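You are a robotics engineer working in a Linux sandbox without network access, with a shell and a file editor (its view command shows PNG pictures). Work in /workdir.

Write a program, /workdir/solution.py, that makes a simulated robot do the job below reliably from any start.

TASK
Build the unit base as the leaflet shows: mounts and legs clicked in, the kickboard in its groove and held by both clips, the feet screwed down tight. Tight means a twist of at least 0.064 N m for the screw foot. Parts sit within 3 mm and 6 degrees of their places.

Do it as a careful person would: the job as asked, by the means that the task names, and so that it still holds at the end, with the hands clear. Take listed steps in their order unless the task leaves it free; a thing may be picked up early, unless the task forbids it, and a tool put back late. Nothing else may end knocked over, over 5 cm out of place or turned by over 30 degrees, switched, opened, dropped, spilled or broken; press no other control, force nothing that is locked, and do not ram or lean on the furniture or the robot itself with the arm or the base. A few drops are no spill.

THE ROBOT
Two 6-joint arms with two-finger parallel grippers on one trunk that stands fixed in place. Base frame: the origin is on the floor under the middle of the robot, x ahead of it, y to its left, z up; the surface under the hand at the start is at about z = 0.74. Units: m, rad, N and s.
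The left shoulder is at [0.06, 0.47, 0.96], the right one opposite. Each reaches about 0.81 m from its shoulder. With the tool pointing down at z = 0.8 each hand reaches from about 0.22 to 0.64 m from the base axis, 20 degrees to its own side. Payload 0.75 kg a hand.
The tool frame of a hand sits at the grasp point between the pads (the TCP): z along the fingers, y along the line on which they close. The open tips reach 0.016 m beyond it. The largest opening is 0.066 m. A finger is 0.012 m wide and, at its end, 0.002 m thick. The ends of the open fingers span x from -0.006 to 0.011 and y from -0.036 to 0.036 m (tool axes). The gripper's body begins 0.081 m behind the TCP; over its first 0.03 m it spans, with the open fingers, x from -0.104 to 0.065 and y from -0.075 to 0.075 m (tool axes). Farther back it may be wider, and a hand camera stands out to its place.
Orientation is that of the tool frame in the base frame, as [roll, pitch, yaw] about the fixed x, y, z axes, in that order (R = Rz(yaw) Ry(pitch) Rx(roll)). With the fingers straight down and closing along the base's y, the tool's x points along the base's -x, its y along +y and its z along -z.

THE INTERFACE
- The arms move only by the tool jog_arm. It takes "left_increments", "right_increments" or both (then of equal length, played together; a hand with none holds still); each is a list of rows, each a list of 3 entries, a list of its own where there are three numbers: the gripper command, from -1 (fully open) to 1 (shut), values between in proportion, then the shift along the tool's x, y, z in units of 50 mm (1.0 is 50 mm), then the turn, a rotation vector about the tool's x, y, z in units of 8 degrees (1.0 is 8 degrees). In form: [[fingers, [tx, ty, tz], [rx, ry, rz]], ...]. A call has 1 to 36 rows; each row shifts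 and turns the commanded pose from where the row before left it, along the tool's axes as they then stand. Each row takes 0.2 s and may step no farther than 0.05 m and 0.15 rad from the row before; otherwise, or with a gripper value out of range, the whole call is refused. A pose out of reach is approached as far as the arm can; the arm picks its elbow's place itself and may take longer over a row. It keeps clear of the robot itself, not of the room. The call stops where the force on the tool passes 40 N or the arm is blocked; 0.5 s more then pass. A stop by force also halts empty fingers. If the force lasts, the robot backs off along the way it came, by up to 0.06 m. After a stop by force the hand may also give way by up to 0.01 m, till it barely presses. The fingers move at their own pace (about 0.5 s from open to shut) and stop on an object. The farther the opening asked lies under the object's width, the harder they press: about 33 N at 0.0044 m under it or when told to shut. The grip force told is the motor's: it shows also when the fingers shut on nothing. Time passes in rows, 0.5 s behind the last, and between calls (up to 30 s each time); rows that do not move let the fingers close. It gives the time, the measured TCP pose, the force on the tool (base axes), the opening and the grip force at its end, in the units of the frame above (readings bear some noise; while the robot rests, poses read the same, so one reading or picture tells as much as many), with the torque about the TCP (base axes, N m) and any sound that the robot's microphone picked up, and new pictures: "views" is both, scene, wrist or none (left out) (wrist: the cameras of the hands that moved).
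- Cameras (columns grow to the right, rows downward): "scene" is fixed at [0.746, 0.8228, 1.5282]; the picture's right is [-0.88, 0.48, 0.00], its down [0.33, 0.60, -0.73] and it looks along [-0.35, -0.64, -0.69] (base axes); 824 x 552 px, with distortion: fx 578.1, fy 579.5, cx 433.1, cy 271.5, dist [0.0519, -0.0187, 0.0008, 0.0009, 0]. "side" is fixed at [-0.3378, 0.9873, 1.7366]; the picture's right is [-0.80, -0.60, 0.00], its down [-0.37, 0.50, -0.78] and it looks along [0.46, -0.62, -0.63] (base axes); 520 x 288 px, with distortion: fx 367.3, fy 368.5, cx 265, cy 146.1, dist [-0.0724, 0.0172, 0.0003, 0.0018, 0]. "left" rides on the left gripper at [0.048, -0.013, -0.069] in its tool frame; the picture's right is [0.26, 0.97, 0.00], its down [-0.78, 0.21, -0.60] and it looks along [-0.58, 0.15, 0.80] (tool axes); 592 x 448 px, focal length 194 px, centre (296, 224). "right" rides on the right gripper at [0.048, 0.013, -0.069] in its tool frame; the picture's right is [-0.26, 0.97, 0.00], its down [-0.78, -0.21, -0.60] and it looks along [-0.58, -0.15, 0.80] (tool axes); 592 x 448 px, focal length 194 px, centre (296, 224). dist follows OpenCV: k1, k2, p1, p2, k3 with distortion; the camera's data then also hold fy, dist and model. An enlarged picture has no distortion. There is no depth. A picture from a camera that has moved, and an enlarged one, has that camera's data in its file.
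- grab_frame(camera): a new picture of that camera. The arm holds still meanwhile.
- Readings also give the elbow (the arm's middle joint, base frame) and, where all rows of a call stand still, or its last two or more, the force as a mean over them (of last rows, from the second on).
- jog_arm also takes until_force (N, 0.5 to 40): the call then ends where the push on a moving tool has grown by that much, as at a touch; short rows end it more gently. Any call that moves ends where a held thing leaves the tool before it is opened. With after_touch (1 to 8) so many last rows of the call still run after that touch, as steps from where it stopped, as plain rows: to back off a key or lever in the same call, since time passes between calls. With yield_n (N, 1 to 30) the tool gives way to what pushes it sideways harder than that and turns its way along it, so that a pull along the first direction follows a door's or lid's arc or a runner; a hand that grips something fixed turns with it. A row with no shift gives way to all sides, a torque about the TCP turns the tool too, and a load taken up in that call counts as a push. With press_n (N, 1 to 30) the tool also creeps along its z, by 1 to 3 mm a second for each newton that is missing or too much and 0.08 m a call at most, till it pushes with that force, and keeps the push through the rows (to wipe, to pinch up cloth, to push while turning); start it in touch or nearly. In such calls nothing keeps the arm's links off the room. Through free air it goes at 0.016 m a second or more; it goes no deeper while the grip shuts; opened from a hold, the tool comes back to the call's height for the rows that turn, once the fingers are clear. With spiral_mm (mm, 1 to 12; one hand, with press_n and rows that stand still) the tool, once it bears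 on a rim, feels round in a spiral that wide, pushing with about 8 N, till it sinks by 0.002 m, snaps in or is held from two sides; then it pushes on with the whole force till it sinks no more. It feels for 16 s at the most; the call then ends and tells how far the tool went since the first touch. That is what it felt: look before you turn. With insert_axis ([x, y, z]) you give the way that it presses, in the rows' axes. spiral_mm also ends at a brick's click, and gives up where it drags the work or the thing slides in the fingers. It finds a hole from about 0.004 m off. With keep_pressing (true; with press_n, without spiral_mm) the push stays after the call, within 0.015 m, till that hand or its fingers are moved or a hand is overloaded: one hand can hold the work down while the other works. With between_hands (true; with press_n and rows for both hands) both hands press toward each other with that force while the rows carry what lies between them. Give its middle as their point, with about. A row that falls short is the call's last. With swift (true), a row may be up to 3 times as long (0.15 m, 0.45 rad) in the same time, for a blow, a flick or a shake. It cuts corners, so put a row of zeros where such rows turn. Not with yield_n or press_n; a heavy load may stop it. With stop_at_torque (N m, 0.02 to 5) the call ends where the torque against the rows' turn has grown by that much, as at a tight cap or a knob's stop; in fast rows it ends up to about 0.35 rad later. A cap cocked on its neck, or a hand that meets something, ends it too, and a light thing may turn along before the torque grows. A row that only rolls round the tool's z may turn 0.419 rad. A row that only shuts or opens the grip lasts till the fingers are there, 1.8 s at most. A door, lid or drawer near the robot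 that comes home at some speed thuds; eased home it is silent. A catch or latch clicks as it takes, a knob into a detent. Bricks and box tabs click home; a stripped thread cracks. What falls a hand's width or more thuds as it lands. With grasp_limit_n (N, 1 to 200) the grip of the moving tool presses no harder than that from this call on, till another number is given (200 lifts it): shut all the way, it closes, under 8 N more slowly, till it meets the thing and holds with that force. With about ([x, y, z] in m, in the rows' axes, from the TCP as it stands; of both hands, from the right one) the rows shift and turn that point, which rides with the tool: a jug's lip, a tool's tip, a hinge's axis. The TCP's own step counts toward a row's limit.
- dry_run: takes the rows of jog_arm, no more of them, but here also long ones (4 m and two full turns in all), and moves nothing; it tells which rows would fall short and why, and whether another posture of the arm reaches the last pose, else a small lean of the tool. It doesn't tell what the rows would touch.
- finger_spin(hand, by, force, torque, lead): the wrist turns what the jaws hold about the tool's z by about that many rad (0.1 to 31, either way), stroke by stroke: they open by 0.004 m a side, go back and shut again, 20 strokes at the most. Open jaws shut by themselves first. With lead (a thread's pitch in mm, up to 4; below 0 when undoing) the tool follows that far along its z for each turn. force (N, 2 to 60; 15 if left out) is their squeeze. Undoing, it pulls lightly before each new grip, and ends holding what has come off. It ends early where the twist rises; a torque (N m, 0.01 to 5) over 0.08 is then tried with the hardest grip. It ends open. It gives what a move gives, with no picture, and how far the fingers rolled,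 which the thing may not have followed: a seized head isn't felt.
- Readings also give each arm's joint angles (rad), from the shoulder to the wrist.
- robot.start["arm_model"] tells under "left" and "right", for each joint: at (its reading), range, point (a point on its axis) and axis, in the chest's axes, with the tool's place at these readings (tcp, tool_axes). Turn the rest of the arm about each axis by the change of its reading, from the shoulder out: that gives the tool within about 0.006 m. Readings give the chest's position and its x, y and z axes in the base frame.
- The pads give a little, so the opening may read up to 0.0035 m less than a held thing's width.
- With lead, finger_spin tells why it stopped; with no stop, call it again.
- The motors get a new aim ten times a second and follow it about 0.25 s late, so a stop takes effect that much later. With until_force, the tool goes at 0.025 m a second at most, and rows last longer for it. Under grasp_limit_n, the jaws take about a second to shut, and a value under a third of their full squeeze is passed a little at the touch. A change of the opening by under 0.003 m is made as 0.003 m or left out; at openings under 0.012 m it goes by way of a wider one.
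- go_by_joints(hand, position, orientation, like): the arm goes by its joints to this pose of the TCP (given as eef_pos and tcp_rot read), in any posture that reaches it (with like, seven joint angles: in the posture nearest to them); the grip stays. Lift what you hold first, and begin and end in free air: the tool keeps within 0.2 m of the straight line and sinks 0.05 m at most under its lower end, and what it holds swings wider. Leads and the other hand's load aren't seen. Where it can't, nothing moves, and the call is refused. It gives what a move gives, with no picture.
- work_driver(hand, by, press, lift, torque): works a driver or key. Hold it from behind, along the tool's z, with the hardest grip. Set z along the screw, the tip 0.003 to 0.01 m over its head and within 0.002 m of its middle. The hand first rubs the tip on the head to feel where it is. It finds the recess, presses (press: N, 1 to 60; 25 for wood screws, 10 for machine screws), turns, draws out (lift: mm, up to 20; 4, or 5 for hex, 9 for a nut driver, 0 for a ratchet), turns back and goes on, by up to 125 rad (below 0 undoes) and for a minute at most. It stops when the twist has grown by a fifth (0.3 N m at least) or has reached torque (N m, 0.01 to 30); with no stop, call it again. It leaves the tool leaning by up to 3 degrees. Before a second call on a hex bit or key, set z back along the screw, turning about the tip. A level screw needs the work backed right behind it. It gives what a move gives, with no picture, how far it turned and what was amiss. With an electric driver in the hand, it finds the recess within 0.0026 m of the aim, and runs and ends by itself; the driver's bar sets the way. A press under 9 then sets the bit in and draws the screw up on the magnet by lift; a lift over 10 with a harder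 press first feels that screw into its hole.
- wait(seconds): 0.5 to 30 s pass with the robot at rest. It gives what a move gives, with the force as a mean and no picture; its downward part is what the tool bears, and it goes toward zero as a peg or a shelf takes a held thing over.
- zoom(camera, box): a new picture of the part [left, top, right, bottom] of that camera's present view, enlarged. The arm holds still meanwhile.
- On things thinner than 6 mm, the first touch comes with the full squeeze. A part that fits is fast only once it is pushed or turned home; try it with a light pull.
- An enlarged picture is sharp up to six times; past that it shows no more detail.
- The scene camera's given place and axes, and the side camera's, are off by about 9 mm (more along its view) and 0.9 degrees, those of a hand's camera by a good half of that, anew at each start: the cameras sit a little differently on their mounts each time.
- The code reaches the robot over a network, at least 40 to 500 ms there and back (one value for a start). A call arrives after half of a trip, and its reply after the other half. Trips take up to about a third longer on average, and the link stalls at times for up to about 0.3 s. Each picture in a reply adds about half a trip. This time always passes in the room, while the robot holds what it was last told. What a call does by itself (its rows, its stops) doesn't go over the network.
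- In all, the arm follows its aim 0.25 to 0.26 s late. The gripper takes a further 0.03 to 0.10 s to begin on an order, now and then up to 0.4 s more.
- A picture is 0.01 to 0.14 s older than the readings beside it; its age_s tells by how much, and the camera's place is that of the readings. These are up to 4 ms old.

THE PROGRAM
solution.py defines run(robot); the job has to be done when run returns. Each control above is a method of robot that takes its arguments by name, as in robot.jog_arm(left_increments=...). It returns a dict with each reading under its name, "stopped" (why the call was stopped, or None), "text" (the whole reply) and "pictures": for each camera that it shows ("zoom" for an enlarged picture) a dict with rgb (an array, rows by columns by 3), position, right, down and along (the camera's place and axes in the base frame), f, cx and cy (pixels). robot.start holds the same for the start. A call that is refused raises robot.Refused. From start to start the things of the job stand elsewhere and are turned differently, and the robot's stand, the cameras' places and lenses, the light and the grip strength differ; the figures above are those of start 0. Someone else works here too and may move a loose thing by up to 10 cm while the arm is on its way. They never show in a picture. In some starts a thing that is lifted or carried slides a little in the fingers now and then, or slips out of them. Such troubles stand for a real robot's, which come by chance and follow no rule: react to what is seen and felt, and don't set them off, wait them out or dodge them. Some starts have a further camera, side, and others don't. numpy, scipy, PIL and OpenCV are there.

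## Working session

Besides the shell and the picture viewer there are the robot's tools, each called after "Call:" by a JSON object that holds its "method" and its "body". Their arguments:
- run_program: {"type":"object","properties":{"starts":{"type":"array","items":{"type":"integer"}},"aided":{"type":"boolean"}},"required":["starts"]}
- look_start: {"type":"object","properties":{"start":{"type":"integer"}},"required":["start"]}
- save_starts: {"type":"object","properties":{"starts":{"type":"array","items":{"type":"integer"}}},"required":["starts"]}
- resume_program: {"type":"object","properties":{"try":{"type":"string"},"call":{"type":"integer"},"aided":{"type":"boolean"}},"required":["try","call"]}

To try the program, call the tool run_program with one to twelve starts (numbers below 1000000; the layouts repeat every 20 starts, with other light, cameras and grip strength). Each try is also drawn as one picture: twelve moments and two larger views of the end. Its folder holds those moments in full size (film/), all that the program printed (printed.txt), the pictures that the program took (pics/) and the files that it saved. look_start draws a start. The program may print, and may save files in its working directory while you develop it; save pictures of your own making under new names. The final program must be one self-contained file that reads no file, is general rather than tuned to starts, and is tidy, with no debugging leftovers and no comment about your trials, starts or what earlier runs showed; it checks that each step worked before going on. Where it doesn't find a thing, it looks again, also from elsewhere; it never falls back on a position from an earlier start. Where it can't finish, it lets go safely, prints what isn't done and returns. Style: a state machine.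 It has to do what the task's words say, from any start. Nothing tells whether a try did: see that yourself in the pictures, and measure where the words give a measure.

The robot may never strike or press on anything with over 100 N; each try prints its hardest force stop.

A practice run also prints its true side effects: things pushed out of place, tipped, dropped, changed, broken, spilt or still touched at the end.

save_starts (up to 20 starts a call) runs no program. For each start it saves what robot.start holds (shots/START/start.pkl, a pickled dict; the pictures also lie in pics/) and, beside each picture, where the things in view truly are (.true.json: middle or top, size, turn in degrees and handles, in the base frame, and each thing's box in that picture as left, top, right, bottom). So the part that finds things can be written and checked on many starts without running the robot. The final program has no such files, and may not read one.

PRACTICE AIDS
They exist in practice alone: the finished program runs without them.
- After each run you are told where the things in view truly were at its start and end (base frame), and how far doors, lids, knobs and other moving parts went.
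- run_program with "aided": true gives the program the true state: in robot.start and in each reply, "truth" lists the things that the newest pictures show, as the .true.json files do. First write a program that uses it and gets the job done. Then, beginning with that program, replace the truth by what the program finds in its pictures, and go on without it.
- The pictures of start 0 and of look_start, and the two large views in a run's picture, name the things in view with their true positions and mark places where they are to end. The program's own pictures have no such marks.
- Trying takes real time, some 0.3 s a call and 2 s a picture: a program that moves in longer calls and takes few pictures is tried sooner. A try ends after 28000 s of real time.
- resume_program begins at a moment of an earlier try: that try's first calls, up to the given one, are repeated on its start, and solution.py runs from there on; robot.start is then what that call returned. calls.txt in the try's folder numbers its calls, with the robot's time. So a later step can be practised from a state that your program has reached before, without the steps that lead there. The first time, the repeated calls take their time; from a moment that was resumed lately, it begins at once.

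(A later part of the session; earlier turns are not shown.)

```bash
cd /workdir && cat src/k_builder.py
```

```text
# ------------------------------------------------------------------------- the state machine

MOST_TROUBLES, MOST_STEPS = 30, 1200
SEEN_BEFORE = (0.008, 0.008, 0.005, 0.15, 0.15, 0.3)
SEEN_CLOSELY = (0.003, 0.003, 0.001, 0.01, 0.01, 0.03)
IN_THE_JAWS = (0.003, 0.0008, 0.003, 0.015, 0.08, 0.02)
BETWEEN_FLAT_PADS = (0.0005, 0.0004, 0.005, 0.003, 0.08, 0.008)
IN_ITS_SEAT = (0.003, 0.003, 0.005, 0.03, 0.03, 0.1)
ON_ITS_LEG = (0.002, 0.002, 0.003, 0.01, 0.01, 0.01)
SLIPS = ([(drop, 0) for drop in (0, 0.007, 0.014)]
         + [(0, sign * turn) for turn in (0.2, 0.45, 0.7, 0.9) for sign in (1, -1)])
TAB_TRIALS = [at(y=y) @ rz(turn) for y in (-0.0015, 0.0005) for turn in (0.0, 0.04, -0.04)]


def floor_is_sure(fit, matched=200):
    return fit.matched >= matched and fit.share >= (0.75 if fit.matched > 130 else 0.9)


def bears_twist(twists):
    """Whether the last twists have risen well over the earlier ones, which were friction alone."""
    friction = np.median(twists[:-5] or twists[:1])
    return twists[-1] > friction + 0.22 or np.mean(twists[-5:]) > friction + 0.125


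class Builder(Workplace):
    """Each state is a method that does one step, checks it, and returns the next state."""

    def __init__(self, robot):
        super().__init__(robot)
        self.first_views = []
        self.move = None   # the pick and put that is under way
        self.pending = []  # the filled seats that are being worked on or have to be looked at
        self.doubt = None  # the place around which parts may have moved
        self.drag = None   # the hold and the shift with which the floor board is to be dragged
        self.hindered = False  # whether things were moved to get at the next part
        self.troubles = self.steps = 0

    def step(self, state):
        """Runs one state and gives the next; after trouble, that is the recovery."""
        self.steps += 1
        try:
            return state()
        except Exception as trouble:  # whatever it was, the hand must be made safe
            print(f'{state.__name__}: {trouble}')
            self.troubles, self.setbacks = self.troubles + 1, self.setbacks + 1
            return self.recover if self.troubles < MOST_TROUBLES + 4 else None

    def is_spent(self):
        return self.troubles >= MOST_TROUBLES or self.steps >= MOST_STEPS

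    # Getting to know the place

    def make_ready(self):
        """Parks both arms and gets to know their joints."""
        self.floor = None
        for arm in self.arms:
            self.park(arm)
            arm.measure_play()
        return self.find_floor

    def find_floor(self):
        """Looks for the floor board, first in the middle of the table and then all over it."""
        for reach in (0.2, 0.35, 0.8):
            targets = TABLE_POINTS[norm(TABLE_POINTS[:, :2] - (0.43, 0), axis=1) < reach]
            for arm in (arm for arm in self.arms if not arm.load):
                for view in self.views(arm, targets, 3):
                    if self.spot_floor(view):
                        return self.choose if self.first_views else self.calibrate
        raise Trouble('the floor board is not to be seen')

    def spot_floor(self, view):
        """Whether a view shows the floor board, where it was or anywhere else."""
        before = self.floor
        for anywhere in ([True] if before is None else [False, True]):
            if anywhere:
                self.floor = find_floor(view, before).pose
            fit = self.fit_floor([view], (12, 7, 4, 3), FREE)
            if floor_is_sure(fit, 90 if self.first_views else 200):
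                self.floor = levelled(fit.pose)
                return True
        self.floor = before
        return False

    def calibrate(self):
        """Views the floor board from many postures to learn where hands and cameras truly are."""
        sightings = []
        for arm in self.arms:
            first = len(sightings)
            for view in self.views(arm, place(self.floor, FLOOR_EDGES.points), 13, least=0.6):
                fit = fit_floor_widely(view, [self.floor])
                if not floor_is_sure(fit):
                    fit = find_floor(view, self.floor)
                if floor_is_sure(fit):
                    sightings.append((view, view.to_camera @ fit.pose, fit.doubt))
                    self.floor, misses = calibrate(self.arms, sightings, self.floor)
            if len(sightings) - first < 8:
                raise Trouble('too few clear views of the floor board')
        if np.percentile(misses, 85) > 2.5:
            raise Trouble('the views of the floor board disagree')
        self.first_views = [view for view, *_ in sightings]
        for view in self.first_views:
            view.update()
        for arm in self.arms:
            learn_colours(arm, [view for view in self.first_views if view.arm is arm], self.floor)
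        return self.survey

    def survey(self):
        """Looks anew at the parts around a place in doubt, or else all over for missing ones."""
        centre, radius = (spot(self.floor), 2.0) if self.doubt is None else (self.doubt, 0.17)

        def near(points):
            return norm(points[..., :2] - centre[:2], axis=-1) < radius

        targets, views, self.doubt = TABLE_POINTS[near(TABLE_POINTS)], [], None
        for arm in self.arms[::-1]:
            own = targets[targets[:, 1] * arm.sign > -0.1]
            if len(own) > 0.4 * len(targets):
                views += self.views(arm, own, 10 if radius > 1 else 5)
        filled = carve(views, self.floor)
        if self.table is None:
            self.table = find_table(filled)
            self.ground = Space(np.maximum(bare_ground(), find_leaflet(filled, self.table)),
                                find_holders(self.first_views + views, filled, self.table)).heights
        if radius < 1:
            self.parts = [part for part in self.parts if not near(spot(part.pose))]
        found = find_parts(views, filled, self.table & near(GRID) & (self.ground < 0.8),
                           self.space(parts=False).heights, self.things(), self.missing())
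        self.parts += found
        self.ground = Space(self.ground, [
            place(part.pose, KICKBOARD_STAND) for part in found if part.kind is KICKBOARD
            and tilt_of(part.pose) < 0.2 and not self.is_on_floor(part.pose)]).heights
        if self.missing() and (found or radius < 1):
            return self.survey
        return self.search_seats if self.missing() else self.choose

    def search_seats(self):
        """Looks for a missing part in the seats that are taken to be empty."""
        kind = self.missing()[0]
        for seat in self.empty_seats(kind):
            if self.look_at(seat).share > 0.8:
                seat.filled, self.pending = True, [seat]
                return self.check
        raise Trouble(f'a {kind.name} is not to be seen')

    def missing(self):
        """The kinds of the parts that are neither seated nor known to lie somewhere."""
        kinds = [seat.kind for seat in self.seats if not seat.filled]
        for part in self.parts:
            kinds.remove(part.kind)
        return kinds

    # Deciding

    def choose(self):
        """Decides what to do next."""
        seats = self.open_seats()
        if self.is_spent():
            return self.finish
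        if self.move:
            kind = self.move.part.kind
            hopeful = self.move.failures < (4 if kind is KICKBOARD else 2)
            plan_put(self, self.move, self.empty_seats(kind) if hopeful else [])
            return self.carry
        if self.pending:
            return self.check
        if self.doubt is not None or self.table is None:
            return self.survey
        if not seats:
            return self.finish
        kind = seats[0].kind
        for seat in seats:
            if seat.filled and (kind is not FOOT or plan_screwing(self, seat)):
                self.pending = [seat]
                return self.tighten if kind is FOOT else self.regrip
        staged = [part for part in self.parts if self.is_on_floor(part.pose)]
        self.drag = not staged and not self.hindered and plan_drag(self, plan_shift(self))
        if self.drag:
            return self.drag_floor
        if not self.empty_seats(kind):
            raise Trouble('a foot is out of reach')
        for parts in (staged, self.parts):
            parts = [part for part in parts if part.kind is kind]
            self.move = parts and plan_move(self, parts, self.empty_seats(kind))
            if self.move:
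                return self.examine
        return self.make_room if parts else self.survey

    def make_room(self):
        """Finds out what keeps the hands from the next part: the floor board or a loose part."""
        self.hindered, kind = True, self.open_seats()[0].kind
        parts = [part for part in self.parts if part.kind is kind]
        for shift, other in clearances(self, parts)[:12]:
            self.drag, self.move = plan_drag(self, shift), other and plan_aside(self, other)
            if self.drag or self.move:
                return self.drag_floor if self.drag else self.examine
        self.nipping = not self.nipping
        if not self.nipping:
            self.doubt = spot(parts[0].pose)
            raise Trouble(f'there is no way to take a {kind.name} to its seat')
        return self.choose

    # Picking and putting

    def examine(self):
        """Looks closely at the chosen part, and plans again from what is seen."""
        part = self.move.part
        kind, self.doubt = part.kind, spot(part.pose)
        views = self.close_views(self.move.arm, kind, part.pose, part)
        fit = self.fit_loose(part, views)
        if fit.share < 0.65:
            raise Trouble(f'the {kind.name} is not where it was')
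        part.pose, self.doubt, seats = fit.pose, None, self.empty_seats(kind)
        self.move = plan_move(self, [part], seats) if seats else plan_aside(self, part)
        if not self.move:
            raise Trouble(f'the {kind.name} is out of reach')
        return self.pick

    def fit_loose(self, part, views):
        """Fits a loose part where it was, either end first, or else rolled a little way."""
        kind, best = part.kind, Fit(part.pose)
        others, support = self.things(without=[part]), self.space(parts=False).heights
        for roll in (0, 0.009, -0.009):
            pose = at(*roll * unit(np.cross(Z, part.pose[:3, 2]))) @ part.pose
            fits = [fit_resting(kind, guess, views, others, support, SEEN_BEFORE)
                    for guess in [pose] + [pose @ kind.flip] * (kind.bulk > 0)]
            best = max(best, *fits, key=lambda fit: merit(kind, fit))
            if best.share > 0.8:
                break
        return best

    def approach(self, move):
        """Brings the open jaws over a part, and finds the part once more from there."""
        arm, part = move.arm, move.part
        self.travel(arm, arm.joints_for(drawn_back(part.pose @ inv(move.held), 0.045)))
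        arm.set_jaws(move.opening)
        view = self.close_up(arm, place(part.pose, part.kind.corners))
        fit = fit_part(part.kind, part.pose, [view], self.things(without=[part, move.seat]),
                       SEEN_CLOSELY, max(part.pose[2, 3], TABLE) if tilt_of(part.pose) < 0.3 else 0)
        if fit.expected > 20 and fit.share < 0.5:
            raise Trouble(f'the {part.kind.name} is not under the hand')
        if part.kind is KICKBOARD:  # its ends are out of sight from here
            fit.pose = fit.pose @ at(x=-spot(inv(part.pose) @ fit.pose)[0])
        part.pose = fit.pose

    def grasp(self, move):
        """Comes down around a part and shuts the jaws on it."""
        arm, tool = move.arm, move.part.pose @ inv(move.held)
        arm.settle(drawn_back(tool, 0.032), PAD, 0.07 * (move.opening - move.width))
        if arm.reach(tool, 0.004, 0.009) > 0.005:
            raise Trouble(f'the fingers do not get around the {move.part.kind.name}')
        move.held = at(*(tool[:3, :3].T @ arm.miss(tool)) * [1, 0, 1]) @ move.held
        arm.set_jaws(0)
        if not arm.holds(move.width):
            raise Trouble(f'the {move.part.kind.name} is not between the jaws')
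        arm.load, arm.sounds = solids_of(move.part.kind, move.held), []

    def pick(self):
        """Takes the part and lifts it."""
        move = self.move
        self.doubt = spot(move.part.pose)
        self.approach(move)
        self.grasp(move)
        self.parts.remove(move.part)
        self.doubt, move.origin = None, move.arm.tool()
        move.arm.slide(at(z=0.03) @ move.origin)
        return self.carry

    def tool_for(self, offset):
        """The tool pose that puts the held part at its goal, displaced in the goal's own axes."""
        return self.floor @ self.move.goal @ offset @ inv(self.move.held)

    def offset(self):
        """How far the held part is from its goal, in the floor board's axes."""
        move = self.move
        return spot(inv(self.floor) @ move.arm.tool() @ move.held) - spot(move.goal)

    def height(self):
        """How far the held part is above its goal."""
        return self.offset()[2]

    def see_held(self):
        """Finds how the part lies in the jaws; tells by how much it has turned there.

        A shoulder may pass for an end, so a good fit still gives way to a clearly better one.
        """
        move, kind = self.move, self.move.part.kind
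        if not move.arm.holds(move.width):
            raise Trouble(f'the {kind.name} has left the jaws')
        view = self.close_up(move.arm, place(move.arm.tool() @ move.held, kind.corners))
        tool, best = move.arm.tool(), Fit(move.held)
        others = [thing for thing in self.things() if thing[0].colour == kind.colour]
        for drop, turn in SLIPS:
            guess = at(z=-drop) @ tool @ at(*PAD) @ ry(turn) @ at(*-PAD) @ move.held
            spread, axes = (BETWEEN_FLAT_PADS, guess) if kind is KICKBOARD else (IN_THE_JAWS, tool)
            fit = fit_part(kind, guess, [view], others, spread, axes=axes)
            if fit.worth > 1.1 * best.worth:
                best = fit
            if best.share > 0.8 and kind is KICKBOARD:
                break
        if best.share < 0.6:
            if move.troubled:
                return 0.0
            raise Trouble(f'the {kind.name} is not seen in the jaws')
        turned = norm(step_of(inv(tool @ move.held) @ best.pose)[3:5])
        move.held = inv(tool) @ best.pose
        move.arm.load = solids_of(kind, move.held)
        return turned

    def carry(self):
        """Brings the part high over its goal, and looks at it and at what is to take it."""
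        arm, seat, kind = self.move.arm, self.move.seat, self.move.part.kind
        tool = at(z=0.03 + (kind.entry if seat else 0.015)) @ self.tool_for(np.eye(4))
        if seat and kind is not KICKBOARD:
            tool = self.beside(arm, tool, spot(self.seat_pose(seat), kind.entry * Z))
        self.travel(arm, arm.joints_for(tool))
< truncated lines 318-323 >
...        return self.set_down
        seen = self.track_seat(arm, seat, (kind, arm.tool() @ self.move.held))
        if not seen and not self.move.troubled:
            raise Trouble(f'the seat of the {kind.name} is not where it was')
        return self.slot_in if kind is KICKBOARD else self.insert

    def set_down(self):
        """Stands or lays the part at a free place; after trouble, it is then looked at anew."""
        move = self.move
        clear = 0.036 if move.troubled or move.part.kind is KICKBOARD else 0.006
        move.arm.settle(at(z=clear) @ self.tool_for(np.eye(4)),
                        spot(move.held, move.part.kind.middle), 0.001)
        self.lower(self.floor @ move.goal, np.arange(clear - 0.0067, -0.001, -0.006))
        move.part.pose = at(z=-self.height()) @ move.arm.tool() @ move.held
        self.parts.append(move.part)
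        if move.troubled:
            self.doubt = spot(move.part.pose)
        return self.release

    def lower(self, goal, heights):
        """Lowers the part from one height over a goal to the next, till something holds it up."""
        for height in heights:
            tool = at(z=height) @ goal @ inv(self.move.held)
            self.move.arm.slide(tool, 0.003)
            if self.move.arm.miss(tool, spot(self.move.held))[2] < -0.003:
                break

    def sink(self, goal):
        """Lowers the part to its goal, with a light push where it catches; True if it gets in."""
        move, kind = self.move, self.move.part.kind
        self.lower(goal, [*np.arange(kind.entry - 0.005, kind.halt + 0.002, -0.007), kind.halt])
        before = kind.entry + 0.001
        while kind.caught < self.height() < before - 0.0015:
            before = self.height()
            move.arm.push(-9 * Z)
        move.arm.force = np.zeros(3)
        return self.height() < kind.caught and norm(self.offset()[:2]) < 0.0075

    def insert(self):
        """Brings the part into its seat; where it lands on the rim, it tries another place."""
        move, kind = self.move, self.move.part.kind
        for _ in range(4 if kind is MOUNT else 1):
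            aim = likeliest_mouth(kind.play, move.landings) - move.drift
            goal = self.floor @ at(*aim) @ move.goal
            hover = at(z=kind.entry + 0.005) @ goal @ inv(move.held)
            move.arm.settle(hover, spot(move.held), 0.0003 + 0.4 * kind.play)
            if self.sink(goal):
                return self.hook_in if kind is CLIP else self.press
            landing = self.offset()
            move.landings.append(landing)
            move.drift = 0.6 * move.drift + 0.4 * np.clip(landing - aim, -0.002, 0.002) * [1, 1, 0]
            move.arm.slide(at(z=0.008) @ hover)
            if landing[2] > kind.entry + 0.0035:
                raise Trouble(f'the {kind.name} is held up before it gets to its seat')
        if len(move.landings) > (15 if kind is MOUNT else 7):
            raise Trouble(f'the {kind.name} does not go in')
        return self.carry

    def hook_in(self):
        """Guides the tab of a clip that is on its leg along the kickboard and into the rail.

        A clip that is held up is let go where it is: pulled back, it would wedge on the leg.
        """
        move, seat = self.move, self.move.seat
        goal = self.floor @ move.goal @ TAB_TRIALS[seat.tries % len(TAB_TRIALS)]
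        self.lower(goal, [height for height in (0.0225, 0.0165) if height < self.height() + 0.004])
        if self.height() < 0.0185:
            self.lower(self.floor @ move.goal, (0.01, 0.004, -0.001))
        seat.filled, self.pending = True, [seat]
        return self.release

    def slot_in(self):
        """Sets the leaning kickboard on the groove's edge, slides it in and rights it."""
        move, arm = self.move, self.move.arm
        for leaning in at(y=[0, 0.0012, 0.002]) @ KICKBOARD_LEAN:
            arm.settle(self.tool_for(at(z=0.014) @ leaning), spot(move.held), 0.001)
            self.lower(self.floor @ move.goal @ leaning, np.arange(0.006, -0.008, -0.002))
            move.held = inv(arm.tool()) @ at(z=0.0043 - self.height()) @ arm.tool() @ move.held
            for offset in (at(z=0.001) @ KICKBOARD_LEAN, at(y=-0.007, z=-0.002) @ KICKBOARD_LEAN,
                           at(y=-0.002, z=-0.002), at(z=-0.003)):
                arm.slide(self.tool_for(offset), 0.0015)
            if self.height() < KICKBOARD.caught:
                return self.true_up
            arm.slide(self.tool_for(at(z=0.025)))
            self.see_held()
        raise Trouble('the kickboard does not go into the groove')

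    def true_up(self):
        """Shifts the kickboard along the groove, till its rails are in line with the legs."""
        move, lead = self.move, 0.0
        for _ in range(7):
            move.arm.slide(self.tool_for(at(x=lead, z=-0.0025)))
            off = self.offset()[0]
            if abs(off) < 0.0005:
                break
            lead = np.clip(lead - 0.8 * off, -0.012, 0.012)
        move.seat.filled, self.pending = True, [move.seat]
        return self.release

    def press(self):
        """Presses the part home, harder and harder where it has to snap in."""
        move, seat = self.move, self.move.seat
        try:
            for force in (12, 17, 22, 26, 30, 34) if seat.kind.snaps else (8, 10):
                if not move.arm.has_heard('snap'):
                    move.arm.push(-force * Z)
        except Trouble as stop:
            print(f'press: {stop}')
        seat.snapped = seat.snapped or move.arm.has_heard('snap')
        seat.filled, self.pending = True, [seat]
        return self.release

    def release(self):
        """Unloads the arm, opens the jaws and lifts them clear."""
        arm, self.move = self.move.arm, None
        arm.load = []
        arm.let_go()
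        arm.slide(drawn_back(arm.tool_at(arm.goal), 0.032))
        return self.choose

    # Finishing a filled seat

    def check(self):
        """Looks at how the part sits in its seat."""
        seat = self.pending[0]
        kind, fit = seat.kind, self.look_at(seat)
        seat.seen, self.pending = inv(self.floor) @ fit.pose, self.pending[1:]
        off = abs(step_of(inv(seat.local) @ seat.seen))
        seat.filled = (fit.share > (0.8 if kind is KICKBOARD else 0.65)
                       and norm(off[:2]) < 0.012 and norm(off[3:5]) < 0.15)
        if not seat.filled:
            seat.done = seat.snapped = False
            if fit.share > 0.85:
                self.parts.append(Part(kind, fit.pose))
            elif self.doubt is None:
                self.doubt = spot(fit.pose)
            raise Trouble(f'the {kind.name} is not in its seat')
        self.hindered, self.nipping, self.setbacks = False, False, 0
        sits = off[2] < 0.0022 and (kind.round or off[5] < 0.09)
        if kind is KICKBOARD:
            sits = sits and off[0] < min(0.0012 + 0.0003 * seat.tries, 0.002) and off[3] < 0.04
            aim_clips(self.seats, seat.seen)
        if kind is CLIP and not sits:
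            self.pending += self.filled_seats(KICKBOARD)
        fast = seat.snapped or not kind.snaps or seat.tries > 1
        seat.done = sits and fast and kind is not FOOT
        seat.tries = 0 if seat.done or kind is FOOT else seat.tries + 1
        if seat.tries > 6:
            raise Trouble(f'the {kind.name} does not go home')
        return self.choose

    def look_at(self, seat):
        """Fits the part in a seat, from more and more sides till it is clearly seen.

        The kickboard is measured against the floor board's sides in the very same pictures.
        """
        pose, gauged, sure = self.seat_pose(seat), seat.kind is KICKBOARD, False
        arm = self.active or min(self.arms, key=lambda arm: norm(arm.shoulder - spot(pose)))
        for count in range(1 + gauged, 5):
            views = self.close_views(arm, seat.kind, self.seat_pose(seat), seat, count)
            floor = self.track_floor(views if gauged else [self.view(arm)])
            fit = self.fit_seated(seat, views)
            found = floor and floor.matched > 60
            sure = found and floor.doubt[0, 0] < 0.00062 ** 2 if gauged else sure or found
            if fit.share > 0.8 and (fit.matched > 30 or count > 1) and (sure or not gauged):
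                return fit
        if not sure:
            raise Trouble('the floor board is not where it was')
        return fit

    def fit_seated(self, seat, views):
        """Fits a part in its seat, or else above it, leaning, upside down or screwed in."""
        pose, others = self.seat_pose(seat), self.things(without=[seat])
        above = max(pose[2, 3] + seat.kind.entry * (seat.kind is not CLIP), FLOOR_TOP)
        offsets = list(at(z=np.arange(0, seat.kind.entry, 0.007)))
        offsets += {KICKBOARD: [rx(-0.12), at(y=-0.004, z=0.003) @ rx(-0.25), rx(0.12)],
                    LEG: [LEG.flip], FOOT: [at(z=-0.011), at(z=-0.006)]}.get(seat.kind, [])
        best = Fit(pose)
        for offset in offsets:
            fit = fit_part(seat.kind, pose @ offset, views, others, IN_ITS_SEAT, above)
            best = max(best, fit, key=lambda fit: fit.share)
            if best.share > 0.88:
                break
        return best

    def regrip(self):
        """Takes hold of a part that is not quite home, and moves it there."""
        seat = self.pending[0]
        self.move = move = plan_hold(self, [seat])
        if not move:
            raise Trouble(f'there is no way to take hold of the {seat.kind.name}')
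        self.approach(move)
        self.grasp(move)
        return {KICKBOARD: self.true_up, CLIP: self.hook_in}.get(seat.kind, self.press)

    def tighten(self):
        """Screws a foot down, stroke by stroke, till it bears the twist that makes it tight."""
        seat, twists = self.pending[0], []
        arm = plan_screwing(self, seat)
        self.travel(arm, screwing_posture(arm, at(z=0.03) @ self.floor @ seat.seen))
        arm.set_jaws(FULL_OPENING)
        self.track_floor([self.view(arm)])
        for _ in range(8):
            left = self.see_foot(arm, seat)
            self.wind_back(arm, self.floor @ seat.seen)
            twists.append(arm.twist())
            if self.stroke(arm, left, twists):
                if self.see_foot(arm, seat) > 0.0028:
                    raise Trouble('the foot jams before it is down')
                seat.done = True
                self.pending = [] if self.open_seats() else self.filled_seats(KICKBOARD)
                arm.slide(at(z=0.025) @ arm.tool_at(arm.goal))
                return self.choose
        raise Trouble('the foot does not come tight')

    def see_foot(self, arm, seat):
        """Finds the foot between the open jaws; tells how far it has yet to go down.

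        Where it is not in its old place, the floor board may have gone along with the hand.
        """
        pose = self.floor @ seat.local @ at(z=seat.seen[2, 3] - seat.local[2, 3] - 0.001)
        for guess in (pose, at(*(spot(arm.tool()) - spot(pose))[:2]) @ pose):
            view = self.close_up(arm, place(guess, FOOT.corners))
            fit = fit_part(FOOT, guess, [view], [], ON_ITS_LEG, FLOOR_TOP + FOOT_TIGHT + 0.02)
            if fit.share >= 0.6:
                break
        else:
            raise Trouble('the foot is not seen on its leg')
        shift = spot(fit.pose, 0.028 * Z) - spot(pose, 0.028 * Z)
        self.floor = at(*shift[:2]) @ self.floor
        seat.seen = inv(self.floor) @ at(*shift) @ pose
        return seat.seen[2, 3] - FOOT_TIGHT

    @staticmethod
    def wind_back(arm, foot):
        """Turns the open jaws back, centres them on the foot, and starts them forward."""
        start = arm.tool_at(screwing_posture(arm, foot))
        arm.roll(STROKE[0])
        if norm(arm.miss(start, np.zeros(3)) * [1, 1, 0.5]) > 0.0013:
            arm.slide(at(z=0.02) @ arm.tool_at(arm.goal))
            arm.settle(at(z=0.02) @ start, np.zeros(3), 0.0007)
            arm.slide(start)
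        arm.roll(STROKE[1])

    @staticmethod
    def stroke(arm, left, twists):
        """Turns the foot, by small steps where it may come down; True once it bears a twist."""
        arm.set_jaws(0, limit=12)
        if not arm.holds(FOOT.holds[0][1]):
            raise Trouble('the foot is not between the jaws')
        sunk = FOOT_PITCH * (STROKE[2:] - STROKE[1]) / 2 / np.pi
        path = arm.joints_for(at(z=-np.minimum(sunk, max(left, 0))) @ arm.tool_at(arm.goal))
        path[:, 5] = STROKE[2:]
        for piece in np.split(path, np.flatnonzero(sunk[1:] > left - 0.002) + 1):
            arm.follow(piece)
            twists.append(arm.twist())
            if bears_twist(twists):
                break
        arm.set_jaws(FULL_OPENING)
        return bears_twist(twists)

    def drag_floor(self):
        """Drags the floor board by a seated part, to bring the open seats within reach."""
        (move, shift), self.pending = self.drag, self.filled_seats(KICKBOARD)
        arm = move.arm
        self.approach(move)
        self.grasp(move)
        arm.load, start = [], arm.tool()
        arm.force = 10 * unit(shift)
        for tool in straight(start, at(*shift) @ start, 0.015):
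            arm.reach(tool, 0.004, 0.02)
        self.floor = at(*(spot(arm.tool(), PAD) - spot(start, PAD)) * [1, 1, 0]) @ self.floor
        arm.trim = np.zeros(6)
        arm.let_go()
        arm.slide(at(z=0.032) @ arm.tool_at(arm.goal))
        return self.find_floor

    # Trouble and the end

    def recover(self):
        """Gets the hand clear after trouble, and notes what has to be looked at again."""
        arm, move = self.active, self.move
        if move:
            move.failures += 1
            if move.arm.load and not move.arm.holds(move.width):
                self.doubt, move.arm.load = spot(move.arm.tool()), []
                if move.seat and norm((self.doubt - spot(self.seat_pose(move.seat)))[:2]) < 0.03:
                    self.pending = [move.seat]
            if not move.arm.load or self.pending:
                self.move, move.arm.load = None, []
        if arm and arm.load:
            arm.push(np.zeros(3))
        elif arm:
            arm.let_go()
        if arm:
            self.park(arm)
        if self.is_spent():
            return self.finish
        return self.find_floor if self.first_views else self.make_ready

    def finish(self):
        """Sets down what is still held, and parks the arms."""
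        if self.move and self.move.arm.load:
            plan_put(self, self.move, [])
            for state in (self.carry, self.set_down, self.release):
                state()
        if self.active:
            self.active.let_go()
            self.park(self.active)
        return None


def run(robot):
    builder = Builder(robot)
    state = builder.make_ready
    while state:
        state = builder.step(state)
    left = [seat.kind.name for seat in builder.seats if not seat.done]
    print('Not done: ' + ', '.join(left) if left else 'The unit base is built.')
```

```bash
cd /workdir && cat src/e_view.py
```

```text
# ---------------------------------------------------------------------------------- pictures

FINGER = np.array([(-2, 0, 15.5), (8, 0, 15.5), (-2, 2.5, 15.5), (8, 2.5, 15.5), (-22, 0, -55),
                   (28.5, 0, -55), (-22, 36, -55), (28.5, 36, -55), (-30, 2, -72),
                   (-30, 50, -72)]) / 1000


def sample(image, pixels):
    """The image at a two-dimensional array of (column, row) places."""
    return cv2.remap(image, pixels.astype(np.float32), None, cv2.INTER_LINEAR,
                     borderMode=cv2.BORDER_REPLICATE)


def soft(x):
    """A smooth step from 0 to 1 around x = 0."""
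    return 0.5 + 0.5 * np.tanh(x / 2)


class View:
    """A picture from a hand camera, with the posture in which it was taken."""

    def __init__(self, picture, arm):
        arm.pose = camera_of(picture) @ inv(arm.nominal_eye)
        self.arm, self.q, self.width = arm, arm.joints(), float(arm.read('width'))
        self.rgb = picture['rgb']
        self.f, self.centre = picture['f'], np.array([picture['cx'], picture['cy']]) - 0.5
        self.size = np.array(self.rgb.shape[1::-1])
        self.load = [place(arm.tool(), solid) for solid in arm.load]
        self.update()

    def update(self):
        """Takes over the arm's present calibration."""
        self.camera = self.arm.tool_at(self.q) @ self.arm.eye
        self.to_camera = inv(self.camera)
        self.classes = None
        rows = cv2.GaussianBlur(np.float32(self.rgb[:len(self.rgb) // 2:8]), (7, 1), 0.8)
        self.grain = np.median(norm(np.gradient(rows, axis=1), axis=2))
        hidden = self.blank()
        for side in (1, -1):
            finger = (FINGER + [0, self.width / 2, 0]) * [1, side, 1]
            fill_hull(hidden, self.project(place(inv(self.arm.eye), finger)))
        hidden[max(int(self.centre[1] + 0.72 * self.f), 0):] = 1
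        self.hidden = grown(hidden, 1 + 0.012 * self.f)

    def blank(self):
        return np.zeros(self.rgb.shape[:2], np.uint8)

    def project(self, seen):
        return self.centre + self.f * seen[..., :2] / np.maximum(seen[..., 2:], 1e-3)

    def pixels(self, points):
        return self.project(place(self.to_camera, points))

    def depth(self, points):
        return place(self.to_camera, points)[..., 2]

    def shows(self, points, hidden):
        """Which points lie in the picture and are not hidden."""
        pixels = self.pixels(points)
        inside = ((pixels > 3) & (pixels < self.size - 4)).all(-1) & (self.depth(points) > 0.02)
        cells = np.clip(np.round(pixels), 0, self.size - 1).astype(int)
        return inside & (hidden[cells[..., 1], cells[..., 0]] == 0)

    def ahead(self, points):
        """The corners of a convex solid, once all that is not before the camera is cut off."""
        depth = self.depth(points) - 0.012
        near, far = points[depth <= 0], points[depth > 0, None]
        share = depth[depth > 0, None] / (depth[depth > 0, None] - depth[depth <= 0])
        return np.vstack([far[:, 0], (far + share[..., None] * (near - far)).reshape(-1, 3)])

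    def cover(self, solids):
        """The pixels that convex solids cover."""
        image = self.blank()
        for points in map(self.ahead, solids):
            if len(points):
                fill_hull(image, self.pixels(points))
        return image

    def likeness(self, colour):
        """How much each pixel looks like a colour, from 0 to 1."""
        if self.classes is None:
            self.classes = {name: np.uint8(255 * image + 0.5)
                            for name, image in colour_classes(self).items()}
        return self.classes[colour] / np.float32(255)


def shades(view):
    return np.log(cv2.GaussianBlur(np.float32(view.rgb), (0, 0), 0.8) + 8)


def learn_colours(arm, views, floor):
    """Notes how the table's wood and the white floor board look to an arm's camera."""
    wood, white = [], []
    for view in views:
        top = view.cover([place(floor, FLOOR_BLOCK)]) > 0
        near = view.cover([place(floor, FLOOR_BLOCK * [1.6, 1.6, 1])]) > 0
        colours = shades(view)
        white.append(colours[top & (view.hidden == 0)])
        wood.append(colours[near & ~top & (view.hidden == 0)])
    wood, white = np.concatenate(wood), np.median(np.concatenate(white), 0)
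    arm.wood = np.median(wood[(wood - white) @ [1, 0, -1] > 0.25], 0)
    arm.white = white[0] - arm.wood[0]


def colour_classes(view):
    """The likeness to each colour, judged against the table's wood."""
    red, green, blue = np.moveaxis(shades(view) - view.arm.wood.astype(np.float32), -1, 0)
    warm = red - blue
    greenish = soft((0.37 * warm - (red - green) - 0.06) / 0.012) * soft((red + 1.1) / 0.1)
    dull = soft((0.25 * np.maximum(-0.9 - red, 0) - 0.2 - warm) / 0.04) * (1 - greenish)
    white = soft((red - 0.7 * float(view.arm.white) + 0.03) / 0.03)
    orange = soft((warm - 0.2) / 0.04)
    return {'black': dull * soft((-0.4 - red) / 0.08),
            'grey': dull * soft((red + 0.65) / 0.1) * (1 - white),
            'orange': orange,
            'green': greenish,
            'pale': dull * soft((red + 0.4) / 0.1),
            'white': dull * white,
            'wood': (1 - dull - greenish) * (1 - orange)}


def own_likeness(view, colour, body, hidden):
    """The likeness to a part's colour; where the part is large, to the shades it shows here."""
    likeness = view.likeness(colour)
    inside, around = (body > 0) & (hidden == 0), (grown(body, 30) > body) & (hidden == 0)
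    bare = view.likeness('wood') + view.likeness('white') * (colour != 'grey')
    if min(inside.sum(), around.sum()) < 3000 or bare[inside].mean() > 0.6:
        return likeness
    bins = shades(view) @ [[7, 20, 30], [0, 0, -30], [0, -20, 0]] + [-12, 8, 10]
    bins = np.clip(bins, 0, 31).astype(int) @ [1024, 32, 1]
    inner, outer = (ndimage.gaussian_filter(
        np.bincount(bins[region], minlength=32 ** 3).reshape(32, 32, 32) / region.sum(), 0.7
    ).ravel()[bins] for region in (inside, around))
    return np.float32((inner + 2e-4 * likeness) / (inner + outer + 2e-4))


def peak_along(offsets, slope, score):
    """For each row, the place of the best-scoring local maximum of slope, and its score."""
    peaks = np.zeros(slope.shape, bool)
    peaks[:, 2:-2] = (slope[:, 2:-2] >= slope[:, 1:-3]) & (slope[:, 2:-2] > slope[:, 3:-1])
    score = np.where(peaks, score, 0) * np.exp(-0.5 * (offsets / (offsets[-1] - 3)) ** 2)
    rows, best = np.arange(len(slope)), np.clip(score.argmax(1), 1, len(offsets) - 2)
    before, top, after = (slope[rows, best + k] for k in (-1, 0, 1))
    between = 0.5 * (before - after) / np.minimum(before - 2 * top + after, -1e-6)
    return offsets[best] + np.clip(between, -1, 1) * (offsets[1] - offsets[0]), score[rows, best]


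def across(pixels, normals, reach):
    """Offsets along the normals of edge pixels, and the pixels there."""
    offsets = np.arange(-reach - 4, reach + 4.01, 0.5 if reach < 12 else 1.0)
    return offsets, pixels[:, None] + offsets[:, None] * normals[:, None]


def slope_along(image, offsets, line):
    stride = offsets[1] - offsets[0]
    return np.gradient(cv2.GaussianBlur(sample(image, line), (7, 1), 0.6 / stride), stride, axis=1)


class FloorEdges:
    """The rim, the groove and the holes of the floor board's white upper face."""

    pivot = np.zeros(3)

    def __init__(self):
        x, y = FLOOR_HALF
        loops = [np.array([(-x, low), (x, low), (x, high), (-x, high)])
                 for low, high in ((GROOVE[1], y), (-y, GROOVE[0]))]
        angle = -np.arange(20) * np.pi / 10
        loops += [hole + HOLE_RADIUS * np.c_[np.cos(angle), np.sin(angle)] for hole in HOLES]
        points, ways = [], []
        for loop in loops:
            for start, end in zip(loop, np.roll(loop, -1, 0)):
                count = max(int(norm(end - start) / 0.004), 1)
                points += [start + (end - start) * (k + 0.5) / count for k in range(count)]
                ways += [unit(end - start)] * count
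        self.points, self.ways = (np.pad(rows, ((0, 0), (0, 1))) for rows in (points, ways))

    def outline(self, view, pose, hidden):
        shown = view.shows(place(pose, self.points), hidden)
        points = self.points[shown]
        pixels = view.pixels(place(pose, points))
        way = unit(view.pixels(place(pose, points + 1e-4 * self.ways[shown])) - pixels)
        return points, pixels, way[:, ::-1] * [-1, 1]

    @staticmethod
    def search(view, pixels, normals, reach, hidden):
        blue = np.float32(view.rgb[..., 2])
        offsets, line = across(pixels, normals, reach)
        slope = -slope_along(blue, offsets, line)
        inner, outer = (sample(blue, line + k * normals[:, None]) for k in (-2.5, 2.5))
        white = np.percentile(inner.max(1), 70)
        fits = (inner > 0.55 * white) & (outer < 0.8 * inner) & (sample(hidden, line) == 0)
        shift, score = peak_along(offsets, slope, slope * fits)
        return shift, score > 0.03 * white, len(pixels)


class PartEdges:
    """The silhouette of a part against whatever has another colour, above some height."""

    def __init__(self, kind, above):
        self.kind, self.above, self.pivot = kind, above, np.array([0.0, 0.0, kind.holds[0][0]])
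        self.likeness = {}

    def outline(self, view, pose, hidden):
        points, normals = [np.zeros((0, 3))], [np.zeros((0, 2))]
        solids = [place(pose, hull) for hull in self.kind.hulls]
        for piece in filter(len, map(view.ahead, solids)):
            depth, pixels = view.depth(piece), view.pixels(piece)
            hull = cv2.convexHull(pixels.astype(np.float32), returnPoints=False)[:, 0]
            start, end = hull, np.roll(hull, -1)
            sides = pixels[end] - pixels[start]
            run = np.r_[0, np.cumsum(norm(sides, axis=1))]
            marks = np.arange(0, run[-1], np.clip(run[-1] / 80, 2, 5))
            side = np.searchsorted(run, marks, 'right') - 1
            share = (marks - run[side]) / np.diff(run)[side]
            start, end = start[side], end[side]
            share = share * depth[start] / (share * depth[start] + (1 - share) * depth[end])
            points.append(piece[start] + share[:, None] * (piece[end] - piece[start]))
            normals.append(unit(sides[side])[:, ::-1] * [1, -1])
        points, normals = np.concatenate(points), np.concatenate(normals)
        pixels, body = view.pixels(points), view.cover(solids)
        if view not in self.likeness:
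            self.likeness[view] = own_likeness(view, self.kind.colour, body, hidden)
        beyond = np.clip(np.round(pixels + 2.5 * normals), 0, view.size - 1).astype(int)
        keep = (view.shows(points, hidden) & (body[beyond[:, 1], beyond[:, 0]] == 0)
                & (points[:, 2] > self.above))
        return place(inv(pose), points[keep]), pixels[keep], normals[keep]

    def search(self, view, pixels, normals, reach, hidden):
        offsets, line = across(pixels, normals, reach)
        slope = norm(slope_along(np.float32(view.rgb), offsets, line), axis=2)
        likeness = self.likeness[view]
        inner, outer = (sample(likeness, line + k * normals[:, None]) for k in (-2.5, 2.5))
        edges = (slope > 3.5 * view.grain) & (sample(hidden, line) == 0)
        shift, score = peak_along(offsets, slope, edges * np.sqrt(slope) * inner * (1.15 - outer))
        blends = (score <= 0.25) & (outer[:, len(offsets) // 2] > 0.5)
        return shift, score > 0.25, len(pixels) - 0.6 * blends.sum()


@dataclass
class Fit:
    pose: np.ndarray
    matched: int = 0          # edge points found where the pose puts them
    expected: float = np.inf  # edge points that should be in view
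    doubt: np.ndarray = None  # covariance of the pose, in the model's axes

    @property
    def share(self):
        return self.matched / max(self.expected, 1)

    @property
    def worth(self):
        return self.matched * self.share


def fit_edges(model, views, guess, spread, reaches, masks=None, axes=np.eye(4)):
    """Moves a model from a guess till its edges lie on those in the pictures.

    spread: how far off the guess may be, along and about the axes. reaches: how far (mm) edges
    are sought in each round. masks: the pixels to leave out, for each view. Fitted along with
    the pose are how much bright areas bloom and, of several views, a small shift of each.
    """
    pivot, turn = at(*model.pivot), np.kron(np.eye(2), (inv(axes) @ guess)[:3, :3])
    wobble = 0.0007 if len(views) > 1 else 1e-6
    stiff = block_diag(turn.T / np.square(spread) @ turn, 1 / 0.25 ** 2,
                       np.eye(3 * len(views)) / wobble ** 2)
    nudges = pivot @ np.array([pose_of(step) for step in 1e-5 * np.eye(6)]) @ inv(pivot)
    pose, shifts = guess, np.zeros((len(views), 3))
    for reach in reaches:
        pairs, expected = [], 0
        for k, view in enumerate(views):
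            seen, hidden = pose @ at(*shifts[k]), masks[k] if masks else view.hidden
            points, pixels, normals = model.outline(view, seen, hidden)
            if len(points) > 4:
                scale = 1000 * view.depth(place(seen, points)) / view.f
                shift, found, count = model.search(
                    view, pixels, normals, max(2.0, round(reach / np.median(scale))), hidden)
                targets = pixels + shift[:, None] * normals
                pairs.append((k, points[found], targets[found], normals[found], scale[found]))
                expected += count
        if sum(len(pair[1]) for pair in pairs) < 12:
            return Fit(guess, 0, expected)

        def misses(poses):
            return np.concatenate([
                ((targets - views[k].pixels(place(poses, points + shifts[k]))) * normals).sum(-1)
                * scale for k, points, targets, normals, scale in pairs], -1)

        pixel, bloom = np.concatenate([pair[4] for pair in pairs]), 0.0
        owner = np.concatenate([np.eye(len(views))[[k] * len(points)] for k, points, *_ in pairs])
        for power in (1, 1, 2, 2):
            miss = misses(pose)
            slope = (miss - misses(pose @ nudges)) / 1e-5
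            slope = np.vstack([slope, pixel, *(owner.T[:, None] * slope[:3])])
            miss = miss - bloom * pixel
            weight = (1 + (miss / np.maximum(reach / 3, 0.7 * pixel)) ** 2) ** -power
            weight *= min(1, 60 / len(miss)) / (0.12 + 0.25 * pixel + 0.03 * reach) ** 2
            strayed = np.r_[step_of(inv(guess @ pivot) @ pose @ pivot), bloom, shifts.ravel()]
            doubt = inv(slope * weight @ slope.T + stiff)
            step = doubt @ (slope * weight @ miss - stiff @ strayed)
            pose, bloom = pose @ pivot @ pose_of(step) @ inv(pivot), bloom + step[6]
            shifts += step[7:].reshape(-1, 3)
    matched = int((abs(misses(pose) - bloom * pixel) < 0.35 + 0.6 * pixel).sum())
    return Fit(pose, matched, expected, doubt[:6, :6])


FLOOR_EDGES = FloorEdges()
FLOOR_TOP = TABLE + FLOOR_THICKNESS
FREE = [0.03] * 3 + [0.1] * 3


def levelled(floor):
    """A pose of the floor board, laid flat on the table."""
    return at(*floor[:2, 3], FLOOR_TOP) @ rz(yaw_of(floor))


def level_points(height):
    """Every other grid cell, at a height."""
    cells = GRID[::2, ::2]
    return np.dstack([cells, np.full(cells.shape[:2], height)])


def seen_from_above(view, image, height):
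    """An image laid on the level plane at a height, and which cells of it the view shows."""
    points = level_points(height)
    return sample(image, view.pixels(points)), view.shows(points, view.hidden)


def fit_floor_widely(view, guesses):
    fits = [fit_edges(FLOOR_EDGES, [view], guess, FREE, (36, 24, 15, 9, 6, 4, 3))
            for guess in guesses]
    return max(fits, key=lambda fit: fit.matched)


def find_floor(view, before):
    """Looks for the floor board anywhere in a view, turned about as before where that is known."""
    blue = np.float32(view.rgb[..., 2])
    level, shown = seen_from_above(view, blue, FLOOR_TOP)
    white = np.clip((level / np.percentile(level[shown], 98) - 0.65) / 0.1, -1, 1) * shown
    cells = 2 * CELL * (np.stack(np.indices((101, 101)), -1) - 50)
    peaks = []
    for yaw in np.radians(np.arange(0, 90, 7.5)):
        outside = abs(cells @ rz(yaw)[:2, :2]).max(-1) - FLOOR_HALF.mean()
        stamp = np.where(outside < 0, 1.0, -1.5 * (outside < 0.03))
        score = cv2.filter2D(white.astype(np.float32), -1, stamp, borderType=cv2.BORDER_CONSTANT)
        row, column = np.unravel_index(score.argmax(), score.shape)
        peaks.append((score.max(), yaw, *GRID[2 * row, 2 * column]))
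    guesses = [at(x, y, FLOOR_TOP) @ rz(yaw + quarter * np.pi / 2)
               for _, yaw, x, y in sorted(peaks)[-2:] for quarter in range(4)]
    return fit_floor_widely(view, [guess for guess in guesses
                                   if before is None or guess[:3, 0] @ before[:3, 0] > 0.7])


def calibrate(arms, sightings, floor):
    """Finds each arm's errors and the floor's pose from (view, floor in camera, doubt) triples.

    Returns the floor's pose and how far (mm) each sighting lies from it.
    """
    spread = np.r_[0.05, 0.05, 0.002, 0.1,
                   np.tile(np.repeat([0.015, 0.05, 0.006, 0.005, 0.003, 0.005], 3), len(arms))]
    level = levelled(floor)
    least_doubt = np.diag(np.repeat([0.0002, 0.0005], 3) ** 2)
    weights = np.array([inv(np.linalg.cholesky(doubt + least_doubt)) for *_, doubt in sightings])

    def adopt(x):
        for arm, errors in zip(arms, (x * spread)[4:].reshape(len(arms), -1)):
            arm.adopt(errors)
        return level @ at(*(x * spread)[:3]) @ rz(x[3] * spread[3])

    def misses(x):
        pose = adopt(x)
        return step_of(inv([view.arm.tool_at(view.q) @ view.arm.eye @ seen
                            for view, seen, _ in sightings]) @ pose)

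    def weighted(x):
        miss = (weights @ misses(x)[..., None])[..., 0]
        return np.r_[np.ravel(miss / (1 + (miss ** 2).sum(1, keepdims=True) / 9) ** 0.35), x]

    x = least_squares(weighted, np.zeros(len(spread)), method='lm', ftol=1e-4).x
    return adopt(x), 1000 * norm(misses(x) * [1, 1, 1, 0.15, 0.15, 0.15], axis=1)
```

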